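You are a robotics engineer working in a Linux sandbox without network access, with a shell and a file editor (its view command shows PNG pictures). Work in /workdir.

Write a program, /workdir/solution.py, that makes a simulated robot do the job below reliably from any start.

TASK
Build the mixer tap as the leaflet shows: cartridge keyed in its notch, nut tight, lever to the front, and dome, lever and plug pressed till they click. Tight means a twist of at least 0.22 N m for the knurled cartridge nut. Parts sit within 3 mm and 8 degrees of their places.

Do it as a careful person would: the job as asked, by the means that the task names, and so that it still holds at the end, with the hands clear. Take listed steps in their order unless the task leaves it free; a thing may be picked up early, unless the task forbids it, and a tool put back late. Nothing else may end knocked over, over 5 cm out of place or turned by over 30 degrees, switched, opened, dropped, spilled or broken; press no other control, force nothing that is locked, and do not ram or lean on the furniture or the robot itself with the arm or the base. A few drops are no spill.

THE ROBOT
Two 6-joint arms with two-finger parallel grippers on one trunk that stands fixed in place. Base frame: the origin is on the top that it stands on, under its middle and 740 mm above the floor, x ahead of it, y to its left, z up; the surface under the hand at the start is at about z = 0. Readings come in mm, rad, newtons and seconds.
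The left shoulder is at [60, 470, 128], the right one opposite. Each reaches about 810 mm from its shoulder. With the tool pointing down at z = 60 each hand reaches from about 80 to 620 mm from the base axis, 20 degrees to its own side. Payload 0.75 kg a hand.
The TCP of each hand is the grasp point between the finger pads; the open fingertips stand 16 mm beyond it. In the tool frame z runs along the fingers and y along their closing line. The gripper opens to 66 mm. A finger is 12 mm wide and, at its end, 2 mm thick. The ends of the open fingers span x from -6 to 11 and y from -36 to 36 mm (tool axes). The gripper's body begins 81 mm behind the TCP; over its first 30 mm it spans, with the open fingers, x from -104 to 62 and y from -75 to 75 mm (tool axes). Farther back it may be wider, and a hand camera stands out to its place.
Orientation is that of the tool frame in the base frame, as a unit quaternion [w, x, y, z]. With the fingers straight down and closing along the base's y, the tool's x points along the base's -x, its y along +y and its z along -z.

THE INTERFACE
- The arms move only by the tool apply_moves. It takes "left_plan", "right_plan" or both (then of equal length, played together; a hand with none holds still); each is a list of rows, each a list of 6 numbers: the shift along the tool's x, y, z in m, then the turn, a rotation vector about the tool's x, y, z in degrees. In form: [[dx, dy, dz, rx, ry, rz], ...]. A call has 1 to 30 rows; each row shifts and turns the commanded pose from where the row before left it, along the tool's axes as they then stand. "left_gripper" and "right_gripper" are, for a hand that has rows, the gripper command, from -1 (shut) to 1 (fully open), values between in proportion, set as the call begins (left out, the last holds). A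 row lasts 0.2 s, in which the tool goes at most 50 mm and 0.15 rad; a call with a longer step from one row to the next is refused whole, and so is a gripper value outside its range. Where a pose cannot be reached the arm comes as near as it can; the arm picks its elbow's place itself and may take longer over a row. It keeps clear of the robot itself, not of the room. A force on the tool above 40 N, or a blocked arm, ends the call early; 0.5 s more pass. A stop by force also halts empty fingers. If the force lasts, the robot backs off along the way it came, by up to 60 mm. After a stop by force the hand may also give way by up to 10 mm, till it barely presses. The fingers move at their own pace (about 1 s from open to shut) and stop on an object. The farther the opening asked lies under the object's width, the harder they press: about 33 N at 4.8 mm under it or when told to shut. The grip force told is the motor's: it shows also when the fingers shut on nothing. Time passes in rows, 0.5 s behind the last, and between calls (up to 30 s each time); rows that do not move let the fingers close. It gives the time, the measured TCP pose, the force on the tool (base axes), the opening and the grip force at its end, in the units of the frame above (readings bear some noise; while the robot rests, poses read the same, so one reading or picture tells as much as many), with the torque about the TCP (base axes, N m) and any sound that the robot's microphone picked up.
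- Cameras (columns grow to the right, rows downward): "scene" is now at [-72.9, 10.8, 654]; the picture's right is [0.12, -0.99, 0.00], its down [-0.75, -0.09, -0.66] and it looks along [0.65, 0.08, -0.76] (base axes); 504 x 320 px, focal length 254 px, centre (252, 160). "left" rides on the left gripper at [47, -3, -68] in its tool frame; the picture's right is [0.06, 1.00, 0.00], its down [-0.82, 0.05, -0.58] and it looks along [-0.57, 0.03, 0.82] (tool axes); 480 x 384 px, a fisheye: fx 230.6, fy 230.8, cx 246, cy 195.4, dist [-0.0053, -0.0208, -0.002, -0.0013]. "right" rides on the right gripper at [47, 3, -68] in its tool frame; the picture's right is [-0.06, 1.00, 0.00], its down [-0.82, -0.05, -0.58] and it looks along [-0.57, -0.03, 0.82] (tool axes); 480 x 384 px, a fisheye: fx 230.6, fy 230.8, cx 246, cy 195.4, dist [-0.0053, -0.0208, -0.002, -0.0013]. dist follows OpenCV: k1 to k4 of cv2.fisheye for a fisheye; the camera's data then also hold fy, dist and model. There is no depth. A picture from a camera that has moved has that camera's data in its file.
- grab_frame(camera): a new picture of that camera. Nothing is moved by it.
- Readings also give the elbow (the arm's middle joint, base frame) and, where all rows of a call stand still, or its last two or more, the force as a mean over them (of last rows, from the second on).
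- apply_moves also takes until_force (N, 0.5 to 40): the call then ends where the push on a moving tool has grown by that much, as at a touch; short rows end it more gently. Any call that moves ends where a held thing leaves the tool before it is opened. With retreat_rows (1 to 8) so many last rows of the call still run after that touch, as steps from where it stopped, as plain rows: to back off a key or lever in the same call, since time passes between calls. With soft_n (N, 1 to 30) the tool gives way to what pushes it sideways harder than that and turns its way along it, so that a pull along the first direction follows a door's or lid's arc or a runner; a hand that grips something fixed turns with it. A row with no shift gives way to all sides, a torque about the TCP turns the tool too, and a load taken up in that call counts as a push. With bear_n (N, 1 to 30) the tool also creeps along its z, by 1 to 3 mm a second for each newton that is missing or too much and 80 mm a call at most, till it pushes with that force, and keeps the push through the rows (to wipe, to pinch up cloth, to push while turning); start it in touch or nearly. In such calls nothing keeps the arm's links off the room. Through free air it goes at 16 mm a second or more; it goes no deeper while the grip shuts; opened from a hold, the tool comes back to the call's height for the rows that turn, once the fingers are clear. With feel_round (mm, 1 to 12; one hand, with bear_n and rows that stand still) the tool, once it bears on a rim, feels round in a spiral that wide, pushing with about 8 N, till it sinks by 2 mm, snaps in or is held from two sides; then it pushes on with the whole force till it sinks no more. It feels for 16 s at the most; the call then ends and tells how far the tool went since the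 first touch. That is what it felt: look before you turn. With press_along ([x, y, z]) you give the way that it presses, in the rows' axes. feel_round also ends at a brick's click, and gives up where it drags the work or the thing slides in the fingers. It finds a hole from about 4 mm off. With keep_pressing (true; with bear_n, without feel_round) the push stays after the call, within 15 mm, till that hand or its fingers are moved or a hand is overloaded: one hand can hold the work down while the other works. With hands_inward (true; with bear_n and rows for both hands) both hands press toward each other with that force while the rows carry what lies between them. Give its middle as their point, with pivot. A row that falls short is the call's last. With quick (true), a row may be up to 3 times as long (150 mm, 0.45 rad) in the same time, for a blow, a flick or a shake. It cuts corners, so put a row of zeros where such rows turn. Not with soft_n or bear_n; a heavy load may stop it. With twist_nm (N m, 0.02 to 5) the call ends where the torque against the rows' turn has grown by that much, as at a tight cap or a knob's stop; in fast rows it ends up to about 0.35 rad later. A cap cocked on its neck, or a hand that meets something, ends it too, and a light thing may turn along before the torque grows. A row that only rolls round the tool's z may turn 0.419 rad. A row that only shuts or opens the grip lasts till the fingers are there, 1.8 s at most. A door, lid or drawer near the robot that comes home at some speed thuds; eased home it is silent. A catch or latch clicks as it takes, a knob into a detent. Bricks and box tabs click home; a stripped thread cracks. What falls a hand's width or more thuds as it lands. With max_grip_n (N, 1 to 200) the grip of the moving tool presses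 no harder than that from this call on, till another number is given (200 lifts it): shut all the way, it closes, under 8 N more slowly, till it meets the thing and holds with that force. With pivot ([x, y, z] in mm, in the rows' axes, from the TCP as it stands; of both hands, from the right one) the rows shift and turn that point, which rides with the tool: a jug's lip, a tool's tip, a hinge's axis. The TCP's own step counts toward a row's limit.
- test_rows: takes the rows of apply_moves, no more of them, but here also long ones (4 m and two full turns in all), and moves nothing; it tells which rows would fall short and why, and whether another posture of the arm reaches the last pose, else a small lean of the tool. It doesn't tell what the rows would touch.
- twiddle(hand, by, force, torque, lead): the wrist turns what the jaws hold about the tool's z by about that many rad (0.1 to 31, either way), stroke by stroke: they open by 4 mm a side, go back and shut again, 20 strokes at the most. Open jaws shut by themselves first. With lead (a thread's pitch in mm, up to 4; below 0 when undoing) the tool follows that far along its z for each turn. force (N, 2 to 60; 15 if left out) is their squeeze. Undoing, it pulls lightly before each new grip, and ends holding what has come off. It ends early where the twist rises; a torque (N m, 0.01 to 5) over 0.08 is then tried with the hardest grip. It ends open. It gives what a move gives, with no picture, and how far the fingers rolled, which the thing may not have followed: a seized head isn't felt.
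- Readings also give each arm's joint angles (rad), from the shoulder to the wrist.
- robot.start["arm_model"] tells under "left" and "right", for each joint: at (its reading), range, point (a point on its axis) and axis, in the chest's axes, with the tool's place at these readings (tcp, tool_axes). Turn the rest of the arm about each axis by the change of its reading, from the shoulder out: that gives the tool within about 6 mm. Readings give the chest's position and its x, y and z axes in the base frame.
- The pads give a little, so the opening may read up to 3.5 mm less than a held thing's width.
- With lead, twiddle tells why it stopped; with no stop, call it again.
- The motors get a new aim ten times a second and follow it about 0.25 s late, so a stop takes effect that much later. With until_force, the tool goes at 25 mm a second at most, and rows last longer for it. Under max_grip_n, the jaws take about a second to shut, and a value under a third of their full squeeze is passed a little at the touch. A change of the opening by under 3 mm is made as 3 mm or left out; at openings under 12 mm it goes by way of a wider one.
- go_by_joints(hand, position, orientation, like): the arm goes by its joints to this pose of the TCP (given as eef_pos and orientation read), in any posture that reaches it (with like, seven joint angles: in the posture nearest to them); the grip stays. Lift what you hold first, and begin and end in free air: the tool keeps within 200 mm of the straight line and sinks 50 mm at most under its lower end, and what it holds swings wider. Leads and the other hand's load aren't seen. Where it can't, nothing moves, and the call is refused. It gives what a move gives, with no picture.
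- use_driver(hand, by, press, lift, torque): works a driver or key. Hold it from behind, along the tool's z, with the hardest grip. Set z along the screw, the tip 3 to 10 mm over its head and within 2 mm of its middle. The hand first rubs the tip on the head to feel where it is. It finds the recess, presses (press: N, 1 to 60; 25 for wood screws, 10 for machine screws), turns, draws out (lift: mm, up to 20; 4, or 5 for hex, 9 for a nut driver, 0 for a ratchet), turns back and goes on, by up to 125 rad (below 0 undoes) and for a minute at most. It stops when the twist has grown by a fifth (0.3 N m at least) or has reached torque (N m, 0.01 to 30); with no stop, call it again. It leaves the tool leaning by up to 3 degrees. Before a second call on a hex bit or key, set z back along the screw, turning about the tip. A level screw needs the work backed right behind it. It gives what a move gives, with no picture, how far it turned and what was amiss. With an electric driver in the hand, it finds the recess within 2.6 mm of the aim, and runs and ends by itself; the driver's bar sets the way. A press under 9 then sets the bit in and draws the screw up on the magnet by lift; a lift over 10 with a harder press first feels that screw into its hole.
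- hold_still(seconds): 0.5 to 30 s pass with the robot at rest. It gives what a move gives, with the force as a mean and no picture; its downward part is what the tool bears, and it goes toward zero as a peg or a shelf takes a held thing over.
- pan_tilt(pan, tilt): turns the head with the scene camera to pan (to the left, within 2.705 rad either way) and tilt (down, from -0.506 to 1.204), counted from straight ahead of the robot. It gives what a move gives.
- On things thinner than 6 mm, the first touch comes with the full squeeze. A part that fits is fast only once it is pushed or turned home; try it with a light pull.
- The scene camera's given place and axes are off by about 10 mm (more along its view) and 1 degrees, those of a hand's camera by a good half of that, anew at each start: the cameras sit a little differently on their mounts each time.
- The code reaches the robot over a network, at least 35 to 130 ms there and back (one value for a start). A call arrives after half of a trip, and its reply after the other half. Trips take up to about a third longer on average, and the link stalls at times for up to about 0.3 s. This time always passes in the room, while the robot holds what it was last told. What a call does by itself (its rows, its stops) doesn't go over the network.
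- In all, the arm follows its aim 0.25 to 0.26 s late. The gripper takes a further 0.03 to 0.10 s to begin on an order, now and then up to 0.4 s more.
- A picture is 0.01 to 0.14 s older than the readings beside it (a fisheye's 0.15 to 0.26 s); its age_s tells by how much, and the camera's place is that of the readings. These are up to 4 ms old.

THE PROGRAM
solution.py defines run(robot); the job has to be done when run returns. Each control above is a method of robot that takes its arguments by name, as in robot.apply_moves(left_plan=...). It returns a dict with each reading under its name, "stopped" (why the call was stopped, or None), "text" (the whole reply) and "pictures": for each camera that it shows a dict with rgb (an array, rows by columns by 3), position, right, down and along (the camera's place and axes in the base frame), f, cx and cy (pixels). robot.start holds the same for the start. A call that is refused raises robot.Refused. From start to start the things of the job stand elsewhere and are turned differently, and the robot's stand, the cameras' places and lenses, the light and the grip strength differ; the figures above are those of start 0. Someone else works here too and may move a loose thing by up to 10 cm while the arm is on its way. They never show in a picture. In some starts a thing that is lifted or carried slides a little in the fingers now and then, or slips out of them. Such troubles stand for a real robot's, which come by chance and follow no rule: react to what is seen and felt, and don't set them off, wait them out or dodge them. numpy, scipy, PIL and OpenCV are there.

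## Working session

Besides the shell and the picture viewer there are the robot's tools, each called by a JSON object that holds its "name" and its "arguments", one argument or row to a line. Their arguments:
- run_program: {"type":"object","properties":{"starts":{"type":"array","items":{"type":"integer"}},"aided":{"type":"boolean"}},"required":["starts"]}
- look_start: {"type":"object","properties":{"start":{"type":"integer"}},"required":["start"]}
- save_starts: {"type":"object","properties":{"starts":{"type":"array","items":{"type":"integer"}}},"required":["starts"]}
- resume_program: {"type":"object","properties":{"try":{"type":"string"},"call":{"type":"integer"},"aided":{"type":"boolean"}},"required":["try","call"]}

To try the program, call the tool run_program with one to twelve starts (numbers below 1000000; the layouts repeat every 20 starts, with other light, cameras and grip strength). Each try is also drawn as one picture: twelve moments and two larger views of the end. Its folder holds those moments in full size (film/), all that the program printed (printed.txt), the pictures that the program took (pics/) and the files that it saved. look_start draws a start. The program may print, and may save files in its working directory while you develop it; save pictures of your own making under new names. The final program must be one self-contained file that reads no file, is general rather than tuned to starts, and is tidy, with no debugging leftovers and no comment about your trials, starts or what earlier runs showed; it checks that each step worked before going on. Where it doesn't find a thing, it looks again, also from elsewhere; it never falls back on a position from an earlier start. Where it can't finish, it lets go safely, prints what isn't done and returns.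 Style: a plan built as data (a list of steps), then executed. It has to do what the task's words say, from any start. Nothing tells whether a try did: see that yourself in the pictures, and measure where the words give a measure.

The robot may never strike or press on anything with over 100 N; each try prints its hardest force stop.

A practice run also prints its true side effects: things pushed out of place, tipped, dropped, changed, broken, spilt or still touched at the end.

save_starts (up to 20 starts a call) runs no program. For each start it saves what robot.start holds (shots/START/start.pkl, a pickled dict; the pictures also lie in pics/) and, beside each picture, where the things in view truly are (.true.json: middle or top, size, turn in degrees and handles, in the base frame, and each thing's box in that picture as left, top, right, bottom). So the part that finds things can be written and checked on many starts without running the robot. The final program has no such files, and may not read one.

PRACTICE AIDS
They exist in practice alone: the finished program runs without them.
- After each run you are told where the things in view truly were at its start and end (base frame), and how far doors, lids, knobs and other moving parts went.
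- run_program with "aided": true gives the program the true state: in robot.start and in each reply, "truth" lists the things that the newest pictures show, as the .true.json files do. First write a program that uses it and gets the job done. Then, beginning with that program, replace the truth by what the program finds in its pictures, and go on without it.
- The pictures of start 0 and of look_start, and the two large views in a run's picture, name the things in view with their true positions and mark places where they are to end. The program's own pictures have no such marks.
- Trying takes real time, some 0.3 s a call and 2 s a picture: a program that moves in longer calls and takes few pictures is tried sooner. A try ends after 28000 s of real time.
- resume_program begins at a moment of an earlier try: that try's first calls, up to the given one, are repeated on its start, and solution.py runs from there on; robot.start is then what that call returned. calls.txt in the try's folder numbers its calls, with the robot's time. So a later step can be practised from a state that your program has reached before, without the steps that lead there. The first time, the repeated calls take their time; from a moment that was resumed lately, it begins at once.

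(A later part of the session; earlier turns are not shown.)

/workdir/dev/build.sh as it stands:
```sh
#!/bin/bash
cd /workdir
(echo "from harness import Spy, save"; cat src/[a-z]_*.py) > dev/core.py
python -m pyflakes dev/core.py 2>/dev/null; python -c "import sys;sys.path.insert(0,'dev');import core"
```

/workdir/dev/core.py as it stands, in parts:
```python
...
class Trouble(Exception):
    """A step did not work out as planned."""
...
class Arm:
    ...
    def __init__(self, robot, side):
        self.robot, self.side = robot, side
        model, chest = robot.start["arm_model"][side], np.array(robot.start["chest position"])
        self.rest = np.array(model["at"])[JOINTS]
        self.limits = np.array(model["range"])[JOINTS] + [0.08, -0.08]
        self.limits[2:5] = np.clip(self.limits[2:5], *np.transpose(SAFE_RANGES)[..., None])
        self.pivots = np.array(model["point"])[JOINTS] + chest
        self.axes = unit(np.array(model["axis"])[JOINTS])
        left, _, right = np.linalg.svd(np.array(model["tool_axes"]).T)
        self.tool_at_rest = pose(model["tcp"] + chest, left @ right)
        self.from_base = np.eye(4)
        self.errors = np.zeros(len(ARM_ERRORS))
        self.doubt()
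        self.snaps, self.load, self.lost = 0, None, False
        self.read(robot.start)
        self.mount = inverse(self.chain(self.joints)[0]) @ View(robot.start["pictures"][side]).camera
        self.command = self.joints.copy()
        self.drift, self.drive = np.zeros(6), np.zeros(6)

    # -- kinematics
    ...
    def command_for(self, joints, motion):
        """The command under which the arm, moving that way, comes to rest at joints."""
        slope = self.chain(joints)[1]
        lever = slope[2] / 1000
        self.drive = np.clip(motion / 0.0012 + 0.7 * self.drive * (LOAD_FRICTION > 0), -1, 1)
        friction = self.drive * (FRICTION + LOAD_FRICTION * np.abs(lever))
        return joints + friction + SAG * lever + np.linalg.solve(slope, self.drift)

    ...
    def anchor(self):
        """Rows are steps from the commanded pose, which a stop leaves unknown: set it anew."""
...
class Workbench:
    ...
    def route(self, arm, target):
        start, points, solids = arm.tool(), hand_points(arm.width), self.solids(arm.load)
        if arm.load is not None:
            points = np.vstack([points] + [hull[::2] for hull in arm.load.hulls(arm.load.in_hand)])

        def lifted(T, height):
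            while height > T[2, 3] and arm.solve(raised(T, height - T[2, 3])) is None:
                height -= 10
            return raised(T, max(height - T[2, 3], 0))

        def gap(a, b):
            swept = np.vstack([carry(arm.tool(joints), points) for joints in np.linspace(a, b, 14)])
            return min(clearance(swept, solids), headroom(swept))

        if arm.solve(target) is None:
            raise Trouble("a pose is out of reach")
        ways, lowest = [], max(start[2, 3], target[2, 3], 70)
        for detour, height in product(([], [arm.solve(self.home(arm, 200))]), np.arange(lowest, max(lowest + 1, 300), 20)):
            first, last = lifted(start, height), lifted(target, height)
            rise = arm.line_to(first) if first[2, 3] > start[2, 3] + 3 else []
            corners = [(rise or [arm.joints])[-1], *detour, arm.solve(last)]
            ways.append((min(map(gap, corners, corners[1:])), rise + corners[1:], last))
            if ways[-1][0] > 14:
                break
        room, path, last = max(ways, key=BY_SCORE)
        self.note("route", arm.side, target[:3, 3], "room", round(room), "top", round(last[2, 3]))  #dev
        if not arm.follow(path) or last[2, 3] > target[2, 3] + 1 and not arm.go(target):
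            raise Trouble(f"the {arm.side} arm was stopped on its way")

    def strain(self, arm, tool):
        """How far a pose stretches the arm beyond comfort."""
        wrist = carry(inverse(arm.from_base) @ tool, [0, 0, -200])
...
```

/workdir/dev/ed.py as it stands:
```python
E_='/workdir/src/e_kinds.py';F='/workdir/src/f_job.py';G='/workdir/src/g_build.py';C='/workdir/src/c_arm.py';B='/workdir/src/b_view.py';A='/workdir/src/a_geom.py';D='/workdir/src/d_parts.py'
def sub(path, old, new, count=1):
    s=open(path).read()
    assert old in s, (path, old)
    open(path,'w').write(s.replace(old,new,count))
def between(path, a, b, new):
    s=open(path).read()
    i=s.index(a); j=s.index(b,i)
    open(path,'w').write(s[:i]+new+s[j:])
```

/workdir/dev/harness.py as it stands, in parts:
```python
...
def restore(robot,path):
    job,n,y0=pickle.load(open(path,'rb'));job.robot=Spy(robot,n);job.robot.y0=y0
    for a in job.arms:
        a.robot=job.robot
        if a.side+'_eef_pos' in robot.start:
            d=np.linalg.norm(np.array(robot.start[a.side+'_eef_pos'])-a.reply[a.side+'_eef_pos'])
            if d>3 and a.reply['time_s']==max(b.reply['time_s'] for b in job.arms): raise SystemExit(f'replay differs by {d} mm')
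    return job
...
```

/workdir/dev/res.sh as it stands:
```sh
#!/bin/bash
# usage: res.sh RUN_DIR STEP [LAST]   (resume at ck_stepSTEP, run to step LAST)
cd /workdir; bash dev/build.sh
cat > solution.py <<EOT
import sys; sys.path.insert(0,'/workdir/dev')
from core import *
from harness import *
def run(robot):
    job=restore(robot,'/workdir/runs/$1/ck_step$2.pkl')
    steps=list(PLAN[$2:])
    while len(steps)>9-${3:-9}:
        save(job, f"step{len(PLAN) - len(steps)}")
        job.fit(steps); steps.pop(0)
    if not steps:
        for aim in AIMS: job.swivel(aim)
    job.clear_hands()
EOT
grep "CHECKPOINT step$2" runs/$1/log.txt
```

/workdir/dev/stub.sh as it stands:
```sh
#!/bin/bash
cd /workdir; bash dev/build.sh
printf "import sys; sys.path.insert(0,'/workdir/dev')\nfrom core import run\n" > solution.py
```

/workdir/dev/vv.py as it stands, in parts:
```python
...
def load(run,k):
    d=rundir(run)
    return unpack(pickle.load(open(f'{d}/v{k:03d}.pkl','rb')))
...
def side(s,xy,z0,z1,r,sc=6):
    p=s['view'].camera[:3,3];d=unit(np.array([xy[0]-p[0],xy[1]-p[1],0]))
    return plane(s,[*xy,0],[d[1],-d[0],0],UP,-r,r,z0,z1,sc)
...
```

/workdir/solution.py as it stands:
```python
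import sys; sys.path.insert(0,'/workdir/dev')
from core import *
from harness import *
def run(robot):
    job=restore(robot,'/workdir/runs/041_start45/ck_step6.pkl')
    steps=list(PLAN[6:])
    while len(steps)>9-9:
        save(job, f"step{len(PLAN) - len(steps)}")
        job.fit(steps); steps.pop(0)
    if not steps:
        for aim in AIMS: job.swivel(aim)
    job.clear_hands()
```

```bash
cd /workdir; grep " roll \| stroke \| down \| over \|TROUBLE\|>>\| push \| press " runs/043_start45/log.txt | grep -v look | cut -c1-150 | tr -s ' '; bash dev/res.sh 041_start51 8
```

```text
[345 485s] over [ 0.17 -0.02 138.79] tilt 0.2 yaw 9.5 F [0. 0.8 1.3] w 55.1
[346 487s] down 130 (130.0) [ 0.41 0.96 134.64] tilt 0.1 yaw 9.8 F [1.31 2.69 7.5 ] w 55.1
[347 488s] down 130 (130.0) [ 0.28 -0.55 130.59] tilt 0.1 yaw 9.8 F [1.52 3.49 2.6 ] w 55.1
[348 489s] down 122 (122.0) [ -0.15 0.32 124.62] tilt 0.3 yaw 9.8 F [1.01 1.19 2.8 ] w 55.1
[349 490s] down 122 (122.0) [ 0.38 -0.15 124.2 ] tilt 0.2 yaw 9.8 F [0.21 1.2 2.9 ] w 55.1
[350 491s] down 122 (122.0) [ 0.28 -0.69 122.51] tilt 0.1 yaw 9.8 F [-0.51 -2.4 -1.2 ] w 55.1
[352 492s] down 112 (112.0) [ 0.12 0.66 117.77] tilt 0.5 yaw 9.7 F [2.23 6.39 1.2 ] w 55.1
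[353 493s] down 112 (112.0) [ -0.42 0.24 112.97] tilt 0.3 yaw 9.8 F [-1.12 -3.49 -1.5 ] w 55.1
[354 494s] down 104 (104.0) [ 0.2 0.59 108.08] tilt 0.3 yaw 10.1 F [-1. 0.71 3.3 ] w 55.1
[355 495s] down 104 (104.0) [ 0.02 0.54 106.12] tilt 0.1 yaw 10.1 F [1.01 1.79 2.4 ] w 55.1
[356 496s] down 104 (104.0) [ -0.21 0.46 105.7 ] tilt 0.2 yaw 9.6 F [0.6 0.5 0.8] w 55.1
[357 498s] push 0 [ -0.14 -0.09 105.23] tilt 0.1 yaw 9.6 F [-0.01 0.99 1.66] w 55.1
[358 499s] push 4 [ -0.15 -0.79 100.16] tilt 0.5 yaw 9.5 F [1.04 1.97 3.18] w 55.1
[359 501s] push 8 [ -0.17 -0.5 100.01] tilt 0.3 yaw 9.9 F [3.38 6.49 7.9 ] w 55.1
[360 502s] push 12 [-0.31 -0.37 99.94] tilt 0.1 yaw 9.8 F [ 2.37 4.35 13.49] w 55.1
[361 504s] >> apply_moves {} None | heard: snap
[361 504s] push 15 [ 0.26 -0.27 99.11] tilt 0.2 yaw 9.3 F [-0.71 -2.27 20.38] w 55.1
[391 541s] over [ -0.05 0.4 165.2 ] tilt 0.1 yaw -179.8 F [1.13 4.89 1.4 ] w 41.2
[392 542s] down 158 (158.0) [ 0.51 -0.7 158.68] tilt 0.3 yaw -179.9 F [2.73 5.59 1.5 ] w 41.2
[393 543s] down 155 (155.1) [ 0.23 0.59 155.05] tilt 0.2 yaw -179.8 F [1.51 2.19 2.7 ] w 41.2
[395 544s] down 151 (151.4) [ 0.37 0.41 152.2 ] tilt 0.3 yaw -179.9 F [-0.21 -1.1 -0.3 ] w 41.2
[396 546s] push 0 [ 0.05 0.42 150.76] tilt 0.4 yaw 179.8 F [-0.48 -1.99 0.06] w 41.2
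[397 547s] push 4 [ 0.5 0.43 149.18] tilt 0.2 yaw 179.9 F [ 0.56 3.71 12.32] w 41.2
[398 549s] push 8 [ 0.6 0.38 149.03] tilt 0.3 yaw 179.9 F [ 0.65 1.81 17.04] w 41.2
[399 550s] >> apply_moves {} None | heard: snap
[399 550s] push 12 [ 0.52 -0.09 148.24] tilt 0.1 yaw 180.0 F [ 1. 2.96 20.91] w 41.2
[430 585s] over [ -0.47 -0.08 177.09] tilt 0.1 yaw 20.0 F [1.12 3.79 1.9 ] w 16.6
[431 586s] down 172.5 (172.5) [ -0.34 0.06 173.97] tilt 0.1 yaw 19.8 F [1.93 5.89 2.8 ] w 16.6
[432 587s] down 170 (169.5) [ -0.22 0.29 172.18] tilt 0.0 yaw 19.8 F [2.23 5.29 3.5 ] w 16.6
[433 588s] down 170 (169.5) [ -0.21 0.2 171.99] tilt 0.0 yaw 19.8 F [1.11 2.09 1.3 ] w 16.6
[435 589s] down 168.5 (168.0) [ -0.02 -0.58 172.05] tilt 0.2 yaw 19.8 F [2.22 4.69 1.9 ] w 16.6
[436 590s] down 168.5 (168.0) [ 0.22 0.22 169.14] tilt 0.1 yaw 19.7 F [3.23 6.28 3.3 ] w 16.6
[437 592s] push 0 [ 0.37 0.06 169.11] tilt 0.1 yaw 19.7 F [1.53 4.18 0.53] w 16.6
[438 593s] push 4 [ 0.05 0.14 167.19] tilt 0.1 yaw 19.7 F [2.99 6.78 4.3 ] w 16.6
[439 594s] push 8 [ -0.16 -0.11 167.2 ] tilt 0.1 yaw 19.8 F [0.77 1.34 6.22] w 16.6
[440 596s] >> apply_moves {} None | heard: snap
[440 596s] push 12 [ 0.23 -0.25 166.35] tilt 0.1 yaw 19.8 F [-1.48 -2.2 16.97] w 16.6
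[421 531s] CHECKPOINT step8 call 421
```

{"name": "resume_program", "arguments": {
  "try": "041_start51",
  "call": 421,
  "aided": true
}}

```text
start 51: the program ran to its end; ended at 653 s after 101 calls; force stops 0; side effects: none; picture: runs/044_start51/film.png
truly, at the start (base frame, mm): black base ring middle [245.0, 145.0, 26.0], turned -90.0 degrees; white slide ring middle [245.0, 240.0, 23.0], turned -90.0 degrees; white slide ring middle [330.0, 200.0, 23.0], turned -90.0 degrees; swivel spout middle [420.0, 187.0, 60.0], turned 90.0 degrees; blue tap cartridge middle [244.0, -116.0, 47.0], turned -55.0 degrees; knurled cartridge nut middle [245.0, -210.0, 22.0], turned -90.0 degrees; chrome dome middle [330.0, -125.0, 35.0], turned -90.0 degrees; tap lever middle [440.0, -57.0, 31.0], turned 157.0 degrees; red lever plug middle [330.0, -215.0, 19.0], turned -90.0 degrees; tap body middle [275.0, 10.0, 68.0], turned -90.0 degrees; tap parts board middle [330.0, 10.0, 28.0], turned -90.0 degrees; folded blue t-shirt middle [391.0, -447.0, 29.0], turned -89.0 degrees; folded blue t-shirt middle [397.0, -443.0, 9.0], turned -91.0 degrees; mixer tap leaflet middle [653.0, 28.0, 133.0], turned -94.0 degrees; blue work t-shirt middle [378.0, 479.0, 54.0], its own corners (two of the hem, then the upper outer ends) [[467.0, 449.0, 2.0], [418.0, 468.0, 1.0], [481.0, 540.0, 16.0], [451.0, 522.0, 5.0]], the middle of its top edge [349.0, 484.0, 98.0], 10% lying open
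truly, at the end (base frame, mm): black base ring middle [274.0, 9.0, 30.0], turned -97.0 degrees; white slide ring middle [275.0, 8.0, 95.0], turned -89.0 degrees; white slide ring middle [274.0, 9.0, 39.0], turned -97.0 degrees; swivel spout middle [275.0, -62.0, 84.0], turned -89.0 degrees; chrome dome middle [274.0, 9.0, 122.0], turned -81.0 degrees; tap lever middle [237.0, 10.0, 167.0], turned -91.0 degrees; red lever plug middle [274.0, 9.0, 174.0], turned -70.0 degrees; blue work t-shirt middle [378.0, 479.0, 54.0], its own corners (two of the hem, then the upper outer ends) [[467.0, 449.0, 2.0], [418.0, 468.0, 1.0], [481.0, 540.0, 16.0], [451.0, 522.0, 5.0]], the middle of its top edge [349.0, 484.0, 98.0], 10% lying open; folded blue t-shirt middle [391.0, -447.0, 29.0], turned -89.0 degrees; folded blue t-shirt middle [397.0, -443.0, 9.0], turned -91.0 degrees; tap body middle [274.0, 9.0, 68.0], turned -90.0 degrees; tap parts board middle [330.0, 10.0, 28.0], turned -90.0 degrees
```

```bash
cd /workdir; grep " down \| over \|TROUBLE\|>>\| push \| press \|inspect" runs/044_start51/log.txt | grep -v look | cut -c1-190 | tr -s ' '
```

```text
[458 569s] over [ -0.84 -0.02 177.17] tilt 0.3 yaw 20.9 F [-3. -9.4 -3.9] w 16.4
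[459 570s] down 172.5 (172.5) [ 0.12 -0.05 177.18] tilt 0.2 yaw 20.9 F [-0.3 -1.2 1.3] w 16.4
[460 571s] down 172.5 (172.1) [ 0.47 0.47 177.06] tilt 0.0 yaw 21.1 F [0.9 1.8 2.4] w 16.4
[461 572s] down 172.5 (172.1) [ 0.53 0.41 176.01] tilt 0.1 yaw 21.2 F [1.9 0.6 1.1] w 16.4
[462 573s] down 172.5 (172.1) [ 0.14 0.02 175.68] tilt 0.2 yaw 20.8 F [-0.3 -0.9 0.4] w 16.4
[463 574s] down 172.5 (172.1) [ -1.53 0.19 174.44] tilt 0.4 yaw 21.3 F [2.4 5.8 3.7] w 16.4
[464 574s] down 170 (169.6) [ 0.74 -0.51 172.04] tilt 0.4 yaw 21.0 F [3.2 6.1 3.5] w 16.4
[465 576s] down 170 (169.6) [ -0.32 -0.2 172.11] tilt 0.3 yaw 20.9 F [-0.2 0.7 -0.4] w 16.4
[466 576s] down 170 (169.6) [ -0.31 -0.28 172.02] tilt 0.4 yaw 20.9 F [2.3 5. 2.6] w 16.4
[467 577s] down 170 (169.6) [ -0.39 -0.35 171.92] tilt 0.4 yaw 20.9 F [2.1 4.3 1.4] w 16.4
[469 579s] down 168.5 (168.1) [ 0.21 1. 171.6 ] tilt 0.2 yaw 21.0 F [ 4.51 10.7 3.6 ] w 16.4
[470 580s] down 168.5 (168.1) [ 0.15 0.32 171.66] tilt 0.2 yaw 21.0 F [4.3 9.1 3.2] w 16.4
[471 581s] down 168.5 (168.1) [ 0.1 0.23 170.33] tilt 0.1 yaw 20.9 F [3.8 9.3 3. ] w 16.4
[472 582s] push 0 [ -0.13 -0.15 168.59] tilt 0.1 yaw 20.9 F [2.61 5.9 3.08] w 16.4
[473 583s] push 4 [ 0.11 -0.23 167.28] tilt 0.2 yaw 20.9 F [-1.58 -4.04 4.87] w 16.4
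[474 585s] push 8 [ 0.21 -0.12 167.25] tilt 0.1 yaw 20.9 F [ 3.05 6.82 11.51] w 16.4
[475 586s] push 12 [ 0.29 -0.1 167.19] tilt 0.2 yaw 20.9 F [ 1.63 4.02 12.83] w 16.4
[476 587s] push 15 [ 0.29 -0.13 167.19] tilt 0.2 yaw 20.9 F [-3.02 -5.71 16.14] w 16.4
[478 589s] >> apply_moves {'right_gripper': -0.07878787878787885} None | heard: snap
[480 591s] inspect plug [ -0.05 -0.5 169.09] tilt 1.0 yaw 20.9 52 0.83 [0.77 0.79 0.1 ] | ERR [0.9 0.4 2.1] tilt 0
[488 599s] press 0 [ 0.85 -0.29 174.29] [-1.08 -2.81 -1.3 ] 0.0
[489 600s] press 0 [ 0.39 -0.57 173.34] [-0.75 -2.57 0.12] 0.0
[490 602s] press 4 [ -0.03 -0.83 172.48] [1.56 3.44 2.79] 0.0
[491 603s] press 8 [ -0.74 -1.48 169.69] [1.81 4.18 2.61] 0.0
[492 604s] press 12 [ -1.16 -2.14 165.87] [0.41 2.62 2.81] 0.0
[493 606s] press 16 [ -1.09 -1.97 165.62] [ 0.92 3.12 15.18] 0.0
[497 610s] inspect plug [ 0.13 -0.48 168.77] tilt 1.2 yaw 20.9 48 0.75 [0.68 0.72 0.13] | ERR [1.1 0.4 1.8] tilt 0
```

```bash
cd /workdir; awk '/^#47[5-9] |^#49[1-4] /{p=1} /^#480 |^#481 |^#495 /{p=0} p' runs/044_start51/replies.txt | grep -v "^left\|^chest\|^head\|elbow\|orientation\|joint\|torque" | cut -c1-200; cat > /tmp/d.py <<'EOF'
import sys,glob,pickle; sys.path.insert(0,'/workdir/dev')
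from core import *
import harness
for d in sorted(glob.glob('/workdir/runs/041*')):
    out=[]
    for k in range(1,9):
        try: job,n,y0=pickle.load(open(f'{d}/ck_step{k}.pkl','rb'))
        except FileNotFoundError: continue
        a=max(job.arms,key=lambda a:a.reply['time_s'])
        out.append(f"{a.side[0]}{a.drift[2]:.1f}")
    print(d[-7:],*out)
EOF
python /tmp/d.py
```

```text
#475 apply_moves {'right_plan': [[0.0009, -0.0, 0.0035, 0.0181, 0.4627, -0.0019], [0.0009, -0.0, 0.0035, 0.0181, 0.4627, -0.0019], [0.0, 0.0, 0.0, 0.0, 0.0, 0.0], [0.0, 0.0, 0.0, 0.0, 0.0, 0.0]]} 
 time_s: 586.1
right_eef_pos: [280.2, 2.4, 194.4]
right_ft_force: [2.3, 3.7, 12.0]
right_mean force: [1.63, 4.02, 12.83]
right_width: 16.4
right_grip_force: 33.1
#476 apply_moves {'right_plan': [[0.0013, 0.0001, 0.0097, 0.1813, 1.1176, -0.0818], [0.0013, 0.0001, 0.0097, 0.1829, 1.1173, -0.0851], [0.0, 0.0, 0.0, 0.0, 0.0, 0.0], [0.0, 0.0, 0.0, 0.0, 0.0, 0.0]]} 
 time_s: 587.4
right_eef_pos: [280.1, 2.4, 194.4]
right_ft_force: [-2.6, -7.3, 16.2]
right_mean force: [-3.02, -5.71, 16.14]
right_width: 16.4
right_grip_force: 33.2
#477 apply_moves {'right_plan': [[-0.0065, -0.0006, -0.0325, -0.1345, -3.966, -0.1023], [0.0, 0.0, 0.0, 0.0, 0.0, 0.0]]} 
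 time_s: 588.4
right_eef_pos: [280.2, 2.4, 194.6]
right_ft_force: [-1.6, -2.3, 0.3]
right_width: 16.4
right_grip_force: 33.6
#478 apply_moves {'right_plan': [[0.0, 0.0, 0.0, 0.0, 0.0, 0.0]], 'right_gripper': -0.07878787878787885} 
 time_s: 589.3
right_eef_pos: [279.5, 2.1, 194.5]
right_ft_force: [-1.9, -3.2, -2.2]
right_mean force: [-1.5, -3.1, -1.53]
right_width: 30.4
right_grip_force: 0.1
heard: snap
#479 apply_moves {'right_plan': [[-0.0008, 0.0006, -0.0034, -0.1597, 0.1557, -0.3198], [-0.0021, 0.0001, -0.011, -0.0025, 0.0013, -0.019], [-0.0026, 0.0002, -0.0137, -0.0027, 0.0025, -0.0251], [0.0, 0
 time_s: 590.7
right_eef_pos: [278.7, 0.1, 226.0]
right_ft_force: [-4.3, -9.2, -4.3]
right_width: 30.4
right_grip_force: 0.1
#491 apply_moves {'right_plan': [[0.0008, 0.0, 0.0008, 0.0144, 0.1357, -0.0163], [0.0008, 0.0, 0.0008, 0.0144, 0.1357, -0.0164], [0.0, 0.0, 0.0, 0.0, 0.0, 0.0], [0.0, 0.0, 0.0, 0.0, 0.0, 0.0]]} 
 time_s: 602.9
right_eef_pos: [279.8, 2.0, 201.9]
right_ft_force: [2.3, 3.6, 1.9]
right_mean force: [1.81, 4.18, 2.61]
right_width: 0.0
right_grip_force: 23.2
#492 apply_moves {'right_plan': [[0.0013, -0.0005, 0.0031, 0.1419, 0.2818, -0.0415], [0.0013, -0.0005, 0.0031, 0.1415, 0.2818, -0.0432], [0.0, 0.0, 0.0, 0.0, 0.0, 0.0], [0.0, 0.0, 0.0, 0.0, 0.0, 0.0]]
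 time_s: 604.3
right_eef_pos: [279.5, 1.5, 198.1]
right_ft_force: [0.7, 2.2, 4.7]
right_mean force: [0.41, 2.62, 2.81]
right_width: 0.0
right_grip_force: 23.8
#493 apply_moves {'right_plan': [[0.0017, -0.0002, 0.0052, -0.0901, 0.4742, 0.0974], [0.0017, -0.0002, 0.0052, -0.0899, 0.474, 0.0999], [0.0, 0.0, 0.0, 0.0, 0.0, 0.0], [0.0, 0.0, 0.0, 0.0, 0.0, 0.0]]}
 time_s: 605.7
right_eef_pos: [279.5, 1.5, 197.8]
right_ft_force: [1.5, 3.4, 15.7]
right_mean force: [0.92, 3.12, 15.18]
right_width: 0.0
right_grip_force: 23.7
#494 apply_moves {'right_plan': [[-0.007, 0.0006, -0.0143, -0.1036, -1.6548, -0.1842], [-0.0034, 0.0, -0.0057, -0.0578, -0.1621, 0.0837], [0.0, 0.0, 0.0, 0.0, 0.0, 0.0]]} 
 time_s: 606.8
right_eef_pos: [280.6, 2.0, 207.6]
right_ft_force: [-4.5, -7.6, -2.7]
right_width: 0.0
right_grip_force: 23.6
start41 l1.1 l1.0 l0.8 l1.3 r0.9 l-5.2 r1.3 r1.4
start42 l0.6 l1.2 l3.5 l1.0 l0.5 l-7.3 r-0.1 r0.9
start43 l0.6 l0.3 l2.2 l1.1 l3.6 l-3.4 r0.5 l3.1
start44 r-0.9 l0.8 r0.1 l0.6 r2.2 r-6.0 r-8.7 r-6.9
start45 l1.3 l0.6 l2.1 l0.4 r0.4 r-0.3
start46 l1.5 l1.2 l1.1 l0.6 l0.6 l-3.1 r-0.4 r-2.5
start47 r-0.0 l-1.0 r1.3 l-1.1 r0.2 r-5.7 r-8.0 r-8.9
start48 l1.0 l1.3 l5.5 l0.6 r2.9
start50 l1.2 r-0.2 l4.3 r-0.3 r-0.4 r-5.8 r-9.0 r-8.6
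start51 l0.5 l-0.0 l2.2 l0.6 r0.2 r-4.7 r-7.0 r-7.7
```

```bash
cd /workdir; python - <<'EOF'
import sys; sys.path.insert(0,'/workdir/dev')
from ed import *
sub(C,'self.snaps, self.load, self.lost = 0, None, False','self.snaps, self.load, self.lost, self.astray = 0, None, False, False')
sub(C,'''                self.command = self.joints.copy()
                if self.load''','''                self.command, self.astray = self.joints.copy(), True
                if self.load''')
sub(C,'''        self.drift, self.drive = np.zeros(6), np.zeros(6)
        self.command = self.command_for(self.joints''','''        self.drift, self.drive, self.astray = np.zeros(6), np.zeros(6), False
        self.command = self.command_for(self.joints''')
sub(F,'''            raise Trouble(f"the {arm.side} arm was stopped on its way")
''','''            raise Trouble(f"the {arm.side} arm was stopped on its way")
        if arm.astray:
            arm.anchor()
''')
EOF
sed -i 's/^        a.robot=job.robot$/        a.robot=job.robot; a.__dict__.setdefault("astray",False)/' dev/harness.py; grep -n astray dev/harness.py; bash dev/stub.sh
```

```text
48:        a.robot=job.robot; a.__dict__.setdefault("astray",False)
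```

{"name": "run_program", "arguments": {
  "starts": [49,52,53,54,55,56,57,58,59,60],
  "aided": true
}}

```text
start 49: the program ran to its end; ended at 782 s after 549 calls; force stops 1, the hardest at 40 N; side effects: none; picture: runs/045_start49/film.png
truly, at the start (base frame, mm): black base ring middle [245.0, 145.0, 26.0], turned -90.0 degrees; white slide ring middle [245.0, 240.0, 23.0], turned -90.0 degrees; white slide ring middle [330.0, 200.0, 23.0], turned -90.0 degrees; swivel spout middle [420.0, 187.0, 60.0], turned 90.0 degrees; blue tap cartridge middle [261.0, -122.0, 47.0], turned -77.0 degrees; knurled cartridge nut middle [264.0, -198.0, 22.0], turned 163.0 degrees; chrome dome middle [330.0, -125.0, 35.0], turned -90.0 degrees; tap lever middle [420.0, -93.0, 37.0], turned 0.0 degrees; red lever plug middle [330.0, -215.0, 19.0], turned -90.0 degrees; tap body middle [275.0, 10.0, 68.0], turned -90.0 degrees; tap parts board middle [330.0, 10.0, 28.0], turned -90.0 degrees; mixer tap leaflet middle [590.0, -39.0, 133.0], turned -89.0 degrees; folded blue t-shirt middle [391.0, -447.0, 29.0], turned -89.0 degrees; folded blue t-shirt middle [397.0, -443.0, 9.0], turned -91.0 degrees; blue work t-shirt middle [378.0, 479.0, 54.0], its own corners (two of the hem, then the upper outer ends) [[467.0, 449.0, 2.0], [418.0, 468.0, 1.0], [481.0, 540.0, 16.0], [451.0, 522.0, 5.0]], the middle of its top edge [349.0, 484.0, 98.0], 10% lying open
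truly, at the end (base frame, mm): black base ring middle [275.0, 11.0, 30.0], turned -62.0 degrees; white slide ring middle [274.0, 10.0, 95.0], turned -68.0 degrees; white slide ring middle [274.0, 11.0, 39.0], turned -61.0 degrees; swivel spout middle [274.0, -61.0, 84.0], turned -90.0 degrees; chrome dome middle [274.0, 11.0, 122.0], turned -88.0 degrees; tap lever middle [238.0, 12.0, 167.0], turned -91.0 degrees; red lever plug middle [275.0, 11.0, 173.0], turned -68.0 degrees; blue work t-shirt middle [378.0, 479.0, 54.0], its own corners (two of the hem, then the upper outer ends) [[467.0, 449.0, 2.0], [418.0, 468.0, 1.0], [481.0, 540.0, 16.0], [451.0, 522.0, 5.0]], the middle of its top edge [349.0, 484.0, 98.0], 10% lying open; folded blue t-shirt middle [391.0, -447.0, 29.0], turned -89.0 degrees; folded blue t-shirt middle [397.0, -443.0, 9.0], turned -91.0 degrees; tap body middle [274.0, 11.0, 68.0], turned -90.0 degrees; tap parts board middle [330.0, 10.0, 28.0], turned -90.0 degrees
dome: the dome has slipped out of the hand

start 52: the program ran to its end; ended at 618 s after 479 calls; force stops 0; side effects: none; picture: runs/045_start52/film.png
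truly, at the start (base frame, mm): black base ring middle [245.0, 195.0, 26.0], turned -90.0 degrees; white slide ring middle [245.0, 290.0, 23.0], turned -90.0 degrees; white slide ring middle [330.0, 250.0, 23.0], turned -90.0 degrees; swivel spout middle [420.0, 237.0, 60.0], turned 90.0 degrees; blue tap cartridge middle [244.0, -66.0, 47.0], turned -55.0 degrees; knurled cartridge nut middle [245.0, -160.0, 22.0], turned -90.0 degrees; chrome dome middle [330.0, -75.0, 35.0], turned -90.0 degrees; tap lever middle [420.0, -43.0, 37.0], turned 0.0 degrees; red lever plug middle [336.0, -159.0, 19.0], turned 77.0 degrees; tap body middle [275.0, 60.0, 68.0], turned -90.0 degrees; tap parts board middle [330.0, 60.0, 28.0], turned -90.0 degrees; mixer tap leaflet middle [591.0, 21.0, 133.0], turned -95.0 degrees; folded blue t-shirt middle [391.0, -397.0, 29.0], turned -89.0 degrees; folded blue t-shirt middle [397.0, -393.0, 9.0], turned -91.0 degrees; blue work t-shirt middle [378.0, 529.0, 54.0], its own corners (two of the hem, then the upper outer ends) [[467.0, 499.0, 2.0], [418.0, 518.0, 1.0], [481.0, 590.0, 16.0], [451.0, 572.0, 5.0]], the middle of its top edge [349.0, 534.0, 98.0], 10% lying open
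truly, at the end (base frame, mm): black base ring middle [275.0, 60.0, 30.0], turned -93.0 degrees; white slide ring middle [276.0, 59.0, 95.0], turned -85.0 degrees; white slide ring middle [275.0, 60.0, 39.0], turned -93.0 degrees; swivel spout middle [274.0, -12.0, 84.0], turned -90.0 degrees; chrome dome middle [275.0, 59.0, 122.0], turned -86.0 degrees; tap lever middle [238.0, 59.0, 167.0], turned -90.0 degrees; red lever plug middle [275.0, 59.0, 173.0], turned 80.0 degrees; blue work t-shirt middle [378.0, 529.0, 54.0], its own corners (two of the hem, then the upper outer ends) [[467.0, 499.0, 2.0], [418.0, 518.0, 1.0], [481.0, 590.0, 16.0], [451.0, 572.0, 5.0]], the middle of its top edge [349.0, 534.0, 98.0], 10% lying open; folded blue t-shirt middle [391.0, -397.0, 29.0], turned -89.0 degrees; folded blue t-shirt middle [397.0, -393.0, 9.0], turned -91.0 degrees; tap body middle [275.0, 59.0, 68.0], turned -90.0 degrees; tap parts board middle [330.0, 60.0, 28.0], turned -90.0 degrees

start 53: the program ran to its end; ended at 641 s after 486 calls; force stops 1, the hardest at 40 N; side effects: none; picture: runs/045_start53/film.png
truly, at the start (base frame, mm): black base ring middle [245.0, 195.0, 26.0], turned -90.0 degrees; white slide ring middle [245.0, 290.0, 23.0], turned -90.0 degrees; white slide ring middle [330.0, 250.0, 23.0], turned -90.0 degrees; swivel spout middle [420.0, 237.0, 60.0], turned 90.0 degrees; blue tap cartridge middle [244.0, -66.0, 47.0], turned -55.0 degrees; knurled cartridge nut middle [245.0, -160.0, 22.0], turned -90.0 degrees; chrome dome middle [330.0, -75.0, 35.0], turned -90.0 degrees; tap lever middle [420.0, -43.0, 37.0], turned 0.0 degrees; red lever plug middle [330.0, -165.0, 19.0], turned -90.0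 degrees; tap body middle [275.0, 60.0, 68.0], turned -90.0 degrees; tap parts board middle [330.0, 60.0, 28.0], turned -90.0 degrees; mixer tap leaflet middle [622.0, 80.0, 133.0], turned -89.0 degrees; folded blue t-shirt middle [391.0, -397.0, 29.0], turned -89.0 degrees; blue work t-shirt middle [378.0, 529.0, 54.0], its own corners (two of the hem, then the upper outer ends) [[467.0, 500.0, 2.0], [418.0, 518.0, 1.0], [481.0, 590.0, 16.0], [451.0, 572.0, 5.0]], the middle of its top edge [348.0, 534.0, 98.0], 10% lying open; folded blue t-shirt middle [397.0, -393.0, 9.0], turned -91.0 degrees
truly, at the end (base frame, mm): black base ring middle [275.0, 60.0, 30.0], turned -90.0 degrees; white slide ring middle [275.0, 60.0, 95.0], turned -99.0 degrees; white slide ring middle [275.0, 60.0, 39.0], turned -90.0 degrees; swivel spout middle [275.0, -11.0, 84.0], turned -90.0 degrees; chrome dome middle [275.0, 60.0, 122.0], turned -90.0 degrees; tap lever middle [238.0, 60.0, 167.0], turned -90.0 degrees; red lever plug middle [275.0, 60.0, 173.0], turned -69.0 degrees; blue work t-shirt middle [378.0, 529.0, 54.0], its own corners (two of the hem, then the upper outer ends) [[467.0, 500.0, 2.0], [418.0, 518.0, 1.0], [481.0, 590.0, 16.0], [451.0, 572.0, 5.0]], the middle of its top edge [348.0, 534.0, 98.0], 10% lying open; folded blue t-shirt middle [391.0, -397.0, 29.0], turned -89.0 degrees; folded blue t-shirt middle [397.0, -393.0, 9.0], turned -91.0 degrees; tap body middle [275.0, 60.0, 68.0], turned -90.0 degrees; tap parts board middle [330.0, 60.0, 28.0], turned -90.0 degrees

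start 54: the program ran to its end; ended at 656 s after 501 calls; force stops 0; side effects: none; picture: runs/045_start54/film.png
truly, at the start (base frame, mm): black base ring middle [245.0, 95.0, 26.0], turned -90.0 degrees; white slide ring middle [245.0, 190.0, 23.0], turned -90.0 degrees; white slide ring middle [330.0, 150.0, 23.0], turned -90.0 degrees; swivel spout middle [420.0, 137.0, 60.0], turned 90.0 degrees; blue tap cartridge middle [244.0, -166.0, 47.0], turned -55.0 degrees; knurled cartridge nut middle [245.0, -260.0, 22.0], turned -90.0 degrees; chrome dome middle [330.0, -175.0, 35.0], turned -90.0 degrees; tap lever middle [420.0, -143.0, 37.0], turned 0.0 degrees; red lever plug middle [315.0, -236.0, 19.0], turned 64.0 degrees; tap body middle [275.0, -40.0, 68.0], turned -90.0 degrees; tap parts board middle [330.0, -40.0, 28.0], turned -90.0 degrees; mixer tap leaflet middle [646.0, 58.0, 133.0], turned -93.0 degrees; blue work t-shirt middle [378.0, 429.0, 54.0], its own corners (two of the hem, then the upper outer ends) [[467.0, 399.0, 2.0], [418.0, 418.0, 1.0], [481.0, 490.0, 16.0], [451.0, 472.0, 5.0]], the middle of its top edge [348.0, 434.0, 98.0], 10% lying open; folded blue t-shirt middle [391.0, -497.0, 29.0], turned -89.0 degrees; folded blue t-shirt middle [397.0, -493.0, 9.0], turned -91.0 degrees
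truly, at the end (base frame, mm): black base ring middle [275.0, -40.0, 30.0], turned -72.0 degrees; white slide ring middle [275.0, -41.0, 95.0], turned -89.0 degrees; white slide ring middle [275.0, -40.0, 39.0], turned -72.0 degrees; swivel spout middle [274.0, -112.0, 84.0], turned -90.0 degrees; blue tap cartridge middle [273.0, -40.0, 126.0], turned -90.0 degrees; knurled cartridge nut middle [274.0, -40.0, 125.0], turned -79.0 degrees; chrome dome middle [274.0, -40.0, 122.0], turned -74.0 degrees; tap lever middle [238.0, -39.0, 167.0], turned -91.0 degrees; red lever plug middle [275.0, -40.0, 173.0], turned 81.0 degrees; blue work t-shirt middle [378.0, 429.0, 54.0], its own corners (two of the hem, then the upper outer ends) [[467.0, 399.0, 2.0], [418.0, 418.0, 1.0], [481.0, 490.0, 16.0], [451.0, 472.0, 5.0]], the middle of its top edge [348.0, 434.0, 98.0], 10% lying open; folded blue t-shirt middle [391.0, -497.0, 29.0], turned -89.0 degrees; folded blue t-shirt middle [397.0, -493.0, 9.0], turned -91.0 degrees; tap body middle [274.0, -40.0, 68.0], turned -90.0 degrees; tap parts board middle [330.0, -40.0, 28.0], turned -90.0 degrees

start 55: the program ran to its end; ended at 1185 s after 774 calls; force stops 0; side effects: none; picture: runs/045_start55/film.png
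truly, at the start (base frame, mm): black base ring middle [245.0, 95.0, 26.0], turned -90.0 degrees; white slide ring middle [245.0, 190.0, 23.0], turned -90.0 degrees; white slide ring middle [330.0, 150.0, 23.0], turned -90.0 degrees; swivel spout middle [420.0, 137.0, 60.0], turned 90.0 degrees; blue tap cartridge middle [231.0, -171.0, 47.0], turned -19.0 degrees; knurled cartridge nut middle [245.0, -260.0, 22.0], turned -90.0 degrees; chrome dome middle [330.0, -175.0, 35.0], turned -90.0 degrees; tap lever middle [420.0, -143.0, 37.0], turned 0.0 degrees; red lever plug middle [330.0, -265.0, 19.0], turned -90.0 degrees; tap body middle [275.0, -40.0, 68.0], turned -90.0 degrees; tap parts board middle [330.0, -40.0, 28.0], turned -90.0 degrees; folded blue t-shirt middle [391.0, -497.0, 29.0], turned -89.0 degrees; folded blue t-shirt middle [397.0, -493.0, 9.0], turned -91.0 degrees; mixer tap leaflet middle [652.0, 21.0, 133.0], turned -91.0 degrees; blue work t-shirt middle [378.0, 429.0, 54.0], its own corners (two of the hem, then the upper outer ends) [[467.0, 400.0, 2.0], [418.0, 418.0, 1.0], [481.0, 490.0, 16.0], [451.0, 472.0, 5.0]], the middle of its top edge [348.0, 434.0, 98.0], 10% lying open
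truly, at the end (base frame, mm): black base ring middle [274.0, -41.0, 30.0], turned -100.0 degrees; white slide ring middle [275.0, -41.0, 95.0], turned -93.0 degrees; white slide ring middle [274.0, -41.0, 39.0], turned -100.0 degrees; swivel spout middle [273.0, -112.0, 84.0], turned -90.0 degrees; blue tap cartridge middle [272.0, -40.0, 126.0], turned -84.0 degrees; knurled cartridge nut middle [274.0, -41.0, 125.0], turned -97.0 degrees; chrome dome middle [274.0, -41.0, 122.0], turned -72.0 degrees; tap lever middle [240.0, -55.0, 167.0], turned -67.0 degrees; red lever plug middle [274.0, -40.0, 173.0], turned -53.0 degrees; blue work t-shirt middle [378.0, 429.0, 54.0], its own corners (two of the hem, then the upper outer ends) [[467.0, 400.0, 2.0], [418.0, 418.0, 1.0], [481.0, 490.0, 16.0], [451.0, 472.0, 5.0]], the middle of its top edge [348.0, 434.0, 98.0], 10% lying open; folded blue t-shirt middle [391.0, -497.0, 29.0], turned -89.0 degrees; folded blue t-shirt middle [397.0, -493.0, 9.0], turned -91.0 degrees; tap body middle [274.0, -41.0, 68.0], turned -90.0 degrees; tap parts board middle [330.0, -40.0, 28.0], turned -90.0 degrees
black ring: the black ring is no longer where it was
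black ring: the black ring is no longer where it was
black ring: the black ring is no longer where it was
black ring: the black ring is no longer where it was
black ring: the black ring is no longer where it was

start 56: the program ran to its end; ended at 624 s after 457 calls; force stops 0; side effects: none; picture: runs/045_start56/film.png
truly, at the start (base frame, mm): black base ring middle [245.0, 95.0, 26.0], turned -90.0 degrees; white slide ring middle [245.0, 190.0, 23.0], turned -90.0 degrees; white slide ring middle [330.0, 150.0, 23.0], turned -90.0 degrees; swivel spout middle [420.0, 137.0, 60.0], turned 90.0 degrees; blue tap cartridge middle [244.0, -166.0, 47.0], turned -55.0 degrees; knurled cartridge nut middle [245.0, -260.0, 22.0], turned -90.0 degrees; chrome dome middle [330.0, -175.0, 35.0], turned -90.0 degrees; tap lever middle [420.0, -125.0, 31.0], turned -159.0 degrees; red lever plug middle [324.0, -280.0, 19.0], turned 50.0 degrees; tap body middle [275.0, -40.0, 68.0], turned -90.0 degrees; tap parts board middle [330.0, -40.0, 28.0], turned -90.0 degrees; mixer tap leaflet middle [636.0, 37.0, 133.0], turned -82.0 degrees; folded blue t-shirt middle [391.0, -497.0, 29.0], turned -89.0 degrees; folded blue t-shirt middle [397.0, -493.0, 9.0], turned -91.0 degrees; blue work t-shirt middle [378.0, 429.0, 54.0], its own corners (two of the hem, then the upper outer ends) [[467.0, 400.0, 2.0], [418.0, 418.0, 1.0], [481.0, 490.0, 16.0], [451.0, 472.0, 5.0]], the middle of its top edge [348.0, 434.0, 98.0], 10% lying open
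truly, at the end (base frame, mm): black base ring middle [274.0, -41.0, 30.0], turned -94.0 degrees; white slide ring middle [275.0, -41.0, 95.0], turned -82.0 degrees; white slide ring middle [274.0, -41.0, 39.0], turned -94.0 degrees; swivel spout middle [274.0, -112.0, 84.0], turned -90.0 degrees; blue tap cartridge middle [273.0, -40.0, 126.0], turned -90.0 degrees; knurled cartridge nut middle [274.0, -41.0, 125.0], turned -87.0 degrees; chrome dome middle [274.0, -41.0, 122.0], turned -81.0 degrees; tap lever middle [237.0, -40.0, 167.0], turned -91.0 degrees; red lever plug middle [274.0, -40.0, 173.0], turned 80.0 degrees; blue work t-shirt middle [378.0, 429.0, 54.0], its own corners (two of the hem, then the upper outer ends) [[467.0, 400.0, 2.0], [418.0, 418.0, 1.0], [481.0, 490.0, 16.0], [451.0, 472.0, 5.0]], the middle of its top edge [348.0, 434.0, 98.0], 10% lying open; folded blue t-shirt middle [391.0, -497.0, 29.0], turned -89.0 degrees; folded blue t-shirt middle [397.0, -493.0, 9.0], turned -91.0 degrees; tap body middle [274.0, -41.0, 68.0], turned -90.0 degrees; tap parts board middle [330.0, -40.0, 28.0], turned -90.0 degrees

start 57: the program ran to its end; ended at 590 s after 455 calls; force stops 0; side effects: none; picture: runs/045_start57/film.png
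truly, at the start (base frame, mm): black base ring middle [245.0, 145.0, 26.0], turned -90.0 degrees; white slide ring middle [245.0, 240.0, 23.0], turned -90.0 degrees; white slide ring middle [330.0, 200.0, 23.0], turned -90.0 degrees; swivel spout middle [434.0, 164.0, 57.0], turned -103.0 degrees; blue tap cartridge middle [244.0, -116.0, 47.0], turned -55.0 degrees; knurled cartridge nut middle [245.0, -210.0, 22.0], turned -90.0 degrees; chrome dome middle [348.0, -133.0, 35.0], turned -180.0 degrees; tap lever middle [420.0, -93.0, 37.0], turned 0.0 degrees; red lever plug middle [330.0, -215.0, 19.0], turned -90.0 degrees; tap body middle [275.0, 10.0, 68.0], turned -90.0 degrees; tap parts board middle [330.0, 10.0, 28.0], turned -90.0 degrees; mixer tap leaflet middle [613.0, -8.0, 133.0], turned -90.0 degrees; folded blue t-shirt middle [391.0, -447.0, 29.0], turned -89.0 degrees; folded blue t-shirt middle [397.0, -443.0, 9.0], turned -91.0 degrees; blue work t-shirt middle [378.0, 479.0, 54.0], its own corners (two of the hem, then the upper outer ends) [[467.0, 449.0, 2.0], [418.0, 468.0, 1.0], [481.0, 540.0, 16.0], [451.0, 522.0, 5.0]], the middle of its top edge [349.0, 484.0, 98.0], 10% lying open
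truly, at the end (base frame, mm): black base ring middle [275.0, 9.0, 30.0], turned -97.0 degrees; white slide ring middle [275.0, 9.0, 95.0], turned -86.0 degrees; white slide ring middle [275.0, 10.0, 39.0], turned -81.0 degrees; swivel spout middle [274.0, -62.0, 84.0], turned -91.0 degrees; chrome dome middle [275.0, 9.0, 122.0], turned -158.0 degrees; tap lever middle [238.0, 10.0, 167.0], turned -90.0 degrees; red lever plug middle [275.0, 10.0, 173.0], turned -67.0 degrees; blue work t-shirt middle [378.0, 479.0, 54.0], its own corners (two of the hem, then the upper outer ends) [[467.0, 449.0, 2.0], [418.0, 468.0, 1.0], [481.0, 540.0, 16.0], [451.0, 522.0, 5.0]], the middle of its top edge [349.0, 484.0, 98.0], 10% lying open; folded blue t-shirt middle [391.0, -447.0, 29.0], turned -89.0 degrees; folded blue t-shirt middle [397.0, -443.0, 9.0], turned -91.0 degrees; tap body middle [275.0, 9.0, 68.0], turned -90.0 degrees; tap parts board middle [330.0, 9.0, 28.0], turned -90.0 degrees

start 58: the program ran to its end; ended at 705 s after 508 calls; force stops 0; side effects: none; picture: runs/045_start58/film.png
truly, at the start (base frame, mm): black base ring middle [245.0, 145.0, 26.0], turned -90.0 degrees; white slide ring middle [245.0, 240.0, 23.0], turned -90.0 degrees; white slide ring middle [330.0, 200.0, 23.0], turned -90.0 degrees; swivel spout middle [420.0, 187.0, 60.0], turned 90.0 degrees; blue tap cartridge middle [241.0, -89.0, 47.0], turned -174.0 degrees; knurled cartridge nut middle [245.0, -210.0, 22.0], turned -90.0 degrees; chrome dome middle [339.0, -111.0, 35.0], turned 8.0 degrees; tap lever middle [420.0, -93.0, 37.0], turned 0.0 degrees; red lever plug middle [343.0, -210.0, 19.0], turned -146.0 degrees; tap body middle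 [275.0, 10.0, 68.0], turned -90.0 degrees; tap parts board middle [330.0, 10.0, 28.0], turned -90.0 degrees; mixer tap leaflet middle [580.0, 30.0, 133.0], turned -89.0 degrees; folded blue t-shirt middle [391.0, -447.0, 29.0], turned -89.0 degrees; blue work t-shirt middle [378.0, 479.0, 54.0], its own corners (two of the hem, then the upper outer ends) [[467.0, 449.0, 2.0], [418.0, 468.0, 1.0], [481.0, 540.0, 16.0], [451.0, 522.0, 5.0]], the middle of its top edge [349.0, 484.0, 98.0], 10% lying open; folded blue t-shirt middle [397.0, -443.0, 9.0], turned -91.0 degrees
truly, at the end (base frame, mm): black base ring middle [275.0, 10.0, 30.0], turned -98.0 degrees; white slide ring middle [276.0, 9.0, 95.0], turned -88.0 degrees; white slide ring middle [275.0, 10.0, 39.0], turned -97.0 degrees; swivel spout middle [273.0, -61.0, 84.0], turned -91.0 degrees; chrome dome middle [275.0, 10.0, 122.0], turned 25.0 degrees; tap lever middle [238.0, 8.0, 167.0], turned -87.0 degrees; red lever plug middle [275.0, 10.0, 173.0], turned -119.0 degrees; blue work t-shirt middle [378.0, 479.0, 54.0], its own corners (two of the hem, then the upper outer ends) [[467.0, 449.0, 2.0], [418.0, 468.0, 1.0], [481.0, 540.0, 16.0], [451.0, 522.0, 5.0]], the middle of its top edge [349.0, 484.0, 98.0], 10% lying open; folded blue t-shirt middle [391.0, -447.0, 29.0], turned -89.0 degrees; folded blue t-shirt middle [397.0, -443.0, 9.0], turned -91.0 degrees; tap body middle [275.0, 10.0, 68.0], turned -91.0 degrees; tap parts board middle [330.0, 10.0, 28.0], turned -90.0 degrees

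start 59: the program ran to its end; ended at 899 s after 595 calls; force stops 0; side effects: none; picture: runs/045_start59/film.png
truly, at the start (base frame, mm): black base ring middle [245.0, 145.0, 26.0], turned -90.0 degrees; white slide ring middle [245.0, 240.0, 23.0], turned -90.0 degrees; white slide ring middle [330.0, 200.0, 23.0], turned -90.0 degrees; swivel spout middle [420.0, 187.0, 60.0], turned 90.0 degrees; blue tap cartridge middle [259.0, -135.0, 47.0], turned -89.0 degrees; knurled cartridge nut middle [245.0, -210.0, 22.0], turned -90.0 degrees; chrome dome middle [330.0, -125.0, 35.0], turned -90.0 degrees; tap lever middle [420.0, -93.0, 37.0], turned 0.0 degrees; red lever plug middle [317.0, -218.0, 19.0], turned 37.0 degrees; tap body middle [275.0, 10.0, 68.0], turned -90.0 degrees; tap parts board middle [330.0, 10.0, 28.0], turned -90.0 degrees; mixer tap leaflet middle [636.0, 42.0, 133.0], turned -94.0 degrees; folded blue t-shirt middle [391.0, -447.0, 29.0], turned -89.0 degrees; folded blue t-shirt middle [397.0, -443.0, 9.0], turned -91.0 degrees; blue work t-shirt middle [378.0, 479.0, 54.0], its own corners (two of the hem, then the upper outer ends) [[467.0, 449.0, 2.0], [418.0, 468.0, 1.0], [481.0, 540.0, 16.0], [451.0, 522.0, 5.0]], the middle of its top edge [349.0, 484.0, 98.0], 10% lying open
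truly, at the end (base frame, mm): black base ring middle [275.0, 11.0, 30.0], turned -95.0 degrees; white slide ring middle [275.0, 10.0, 95.0], turned -90.0 degrees; white slide ring middle [275.0, 11.0, 39.0], turned -95.0 degrees; swivel spout middle [274.0, -61.0, 84.0], turned -90.0 degrees; chrome dome middle [275.0, 11.0, 122.0], turned -80.0 degrees; tap lever middle [237.0, 12.0, 167.0], turned -91.0 degrees; red lever plug middle [274.0, 11.0, 173.0], turned 58.0 degrees; blue work t-shirt middle [378.0, 479.0, 54.0], its own corners (two of the hem, then the upper outer ends) [[467.0, 449.0, 2.0], [418.0, 468.0, 1.0], [481.0, 540.0, 16.0], [451.0, 522.0, 5.0]], the middle of its top edge [349.0, 484.0, 98.0], 10% lying open; folded blue t-shirt middle [391.0, -447.0, 29.0], turned -89.0 degrees; folded blue t-shirt middle [397.0, -443.0, 9.0], turned -91.0 degrees; tap body middle [275.0, 11.0, 68.0], turned -90.0 degrees; tap parts board middle [330.0, 10.0, 28.0], turned -90.0 degrees
black ring: the black ring is not on the tap

start 60: the program ran to its end; ended at 638 s after 442 calls; force stops 0; side effects: none; picture: runs/045_start60/film.png
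truly, at the start (base frame, mm): black base ring middle [245.0, 145.0, 26.0], turned -90.0 degrees; white slide ring middle [245.0, 240.0, 23.0], turned -90.0 degrees; white slide ring middle [330.0, 200.0, 23.0], turned -90.0 degrees; swivel spout middle [420.0, 187.0, 60.0], turned 90.0 degrees; blue tap cartridge middle [244.0, -116.0, 47.0], turned -55.0 degrees; knurled cartridge nut middle [245.0, -210.0, 22.0], turned -90.0 degrees; chrome dome middle [330.0, -125.0, 35.0], turned -90.0 degrees; tap lever middle [420.0, -93.0, 37.0], turned 0.0 degrees; red lever plug middle [341.0, -234.0, 19.0], turned -95.0 degrees; tap body middle [275.0, 10.0, 68.0], turned -90.0 degrees; tap parts board middle [330.0, 10.0, 28.0], turned -90.0 degrees; mixer tap leaflet middle [619.0, -17.0, 133.0], turned -78.0 degrees; folded blue t-shirt middle [391.0, -447.0, 29.0], turned -89.0 degrees; folded blue t-shirt middle [397.0, -443.0, 9.0], turned -91.0 degrees; blue work t-shirt middle [378.0, 479.0, 54.0], its own corners (two of the hem, then the upper outer ends) [[467.0, 449.0, 2.0], [418.0, 468.0, 1.0], [481.0, 540.0, 16.0], [451.0, 522.0, 5.0]], the middle of its top edge [349.0, 484.0, 98.0], 10% lying open
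truly, at the end (base frame, mm): black base ring middle [274.0, 11.0, 30.0], turned -90.0 degrees; white slide ring middle [275.0, 10.0, 95.0], turned -77.0 degrees; white slide ring middle [274.0, 11.0, 39.0], turned -90.0 degrees; swivel spout middle [274.0, -61.0, 84.0], turned -90.0 degrees; chrome dome middle [275.0, 11.0, 122.0], turned -78.0 degrees; tap lever middle [237.0, 11.0, 167.0], turned -90.0 degrees; red lever plug middle [274.0, 11.0, 173.0], turned -73.0 degrees; blue work t-shirt middle [378.0, 479.0, 54.0], its own corners (two of the hem, then the upper outer ends) [[467.0, 449.0, 2.0], [418.0, 468.0, 1.0], [481.0, 540.0, 16.0], [451.0, 522.0, 5.0]], the middle of its top edge [349.0, 484.0, 98.0], 10% lying open; folded blue t-shirt middle [391.0, -447.0, 29.0], turned -89.0 degrees; folded blue t-shirt middle [397.0, -443.0, 9.0], turned -91.0 degrees; tap body middle [275.0, 11.0, 68.0], turned -90.0 degrees; tap parts board middle [330.0, 10.0, 28.0], turned -90.0 degrees
```

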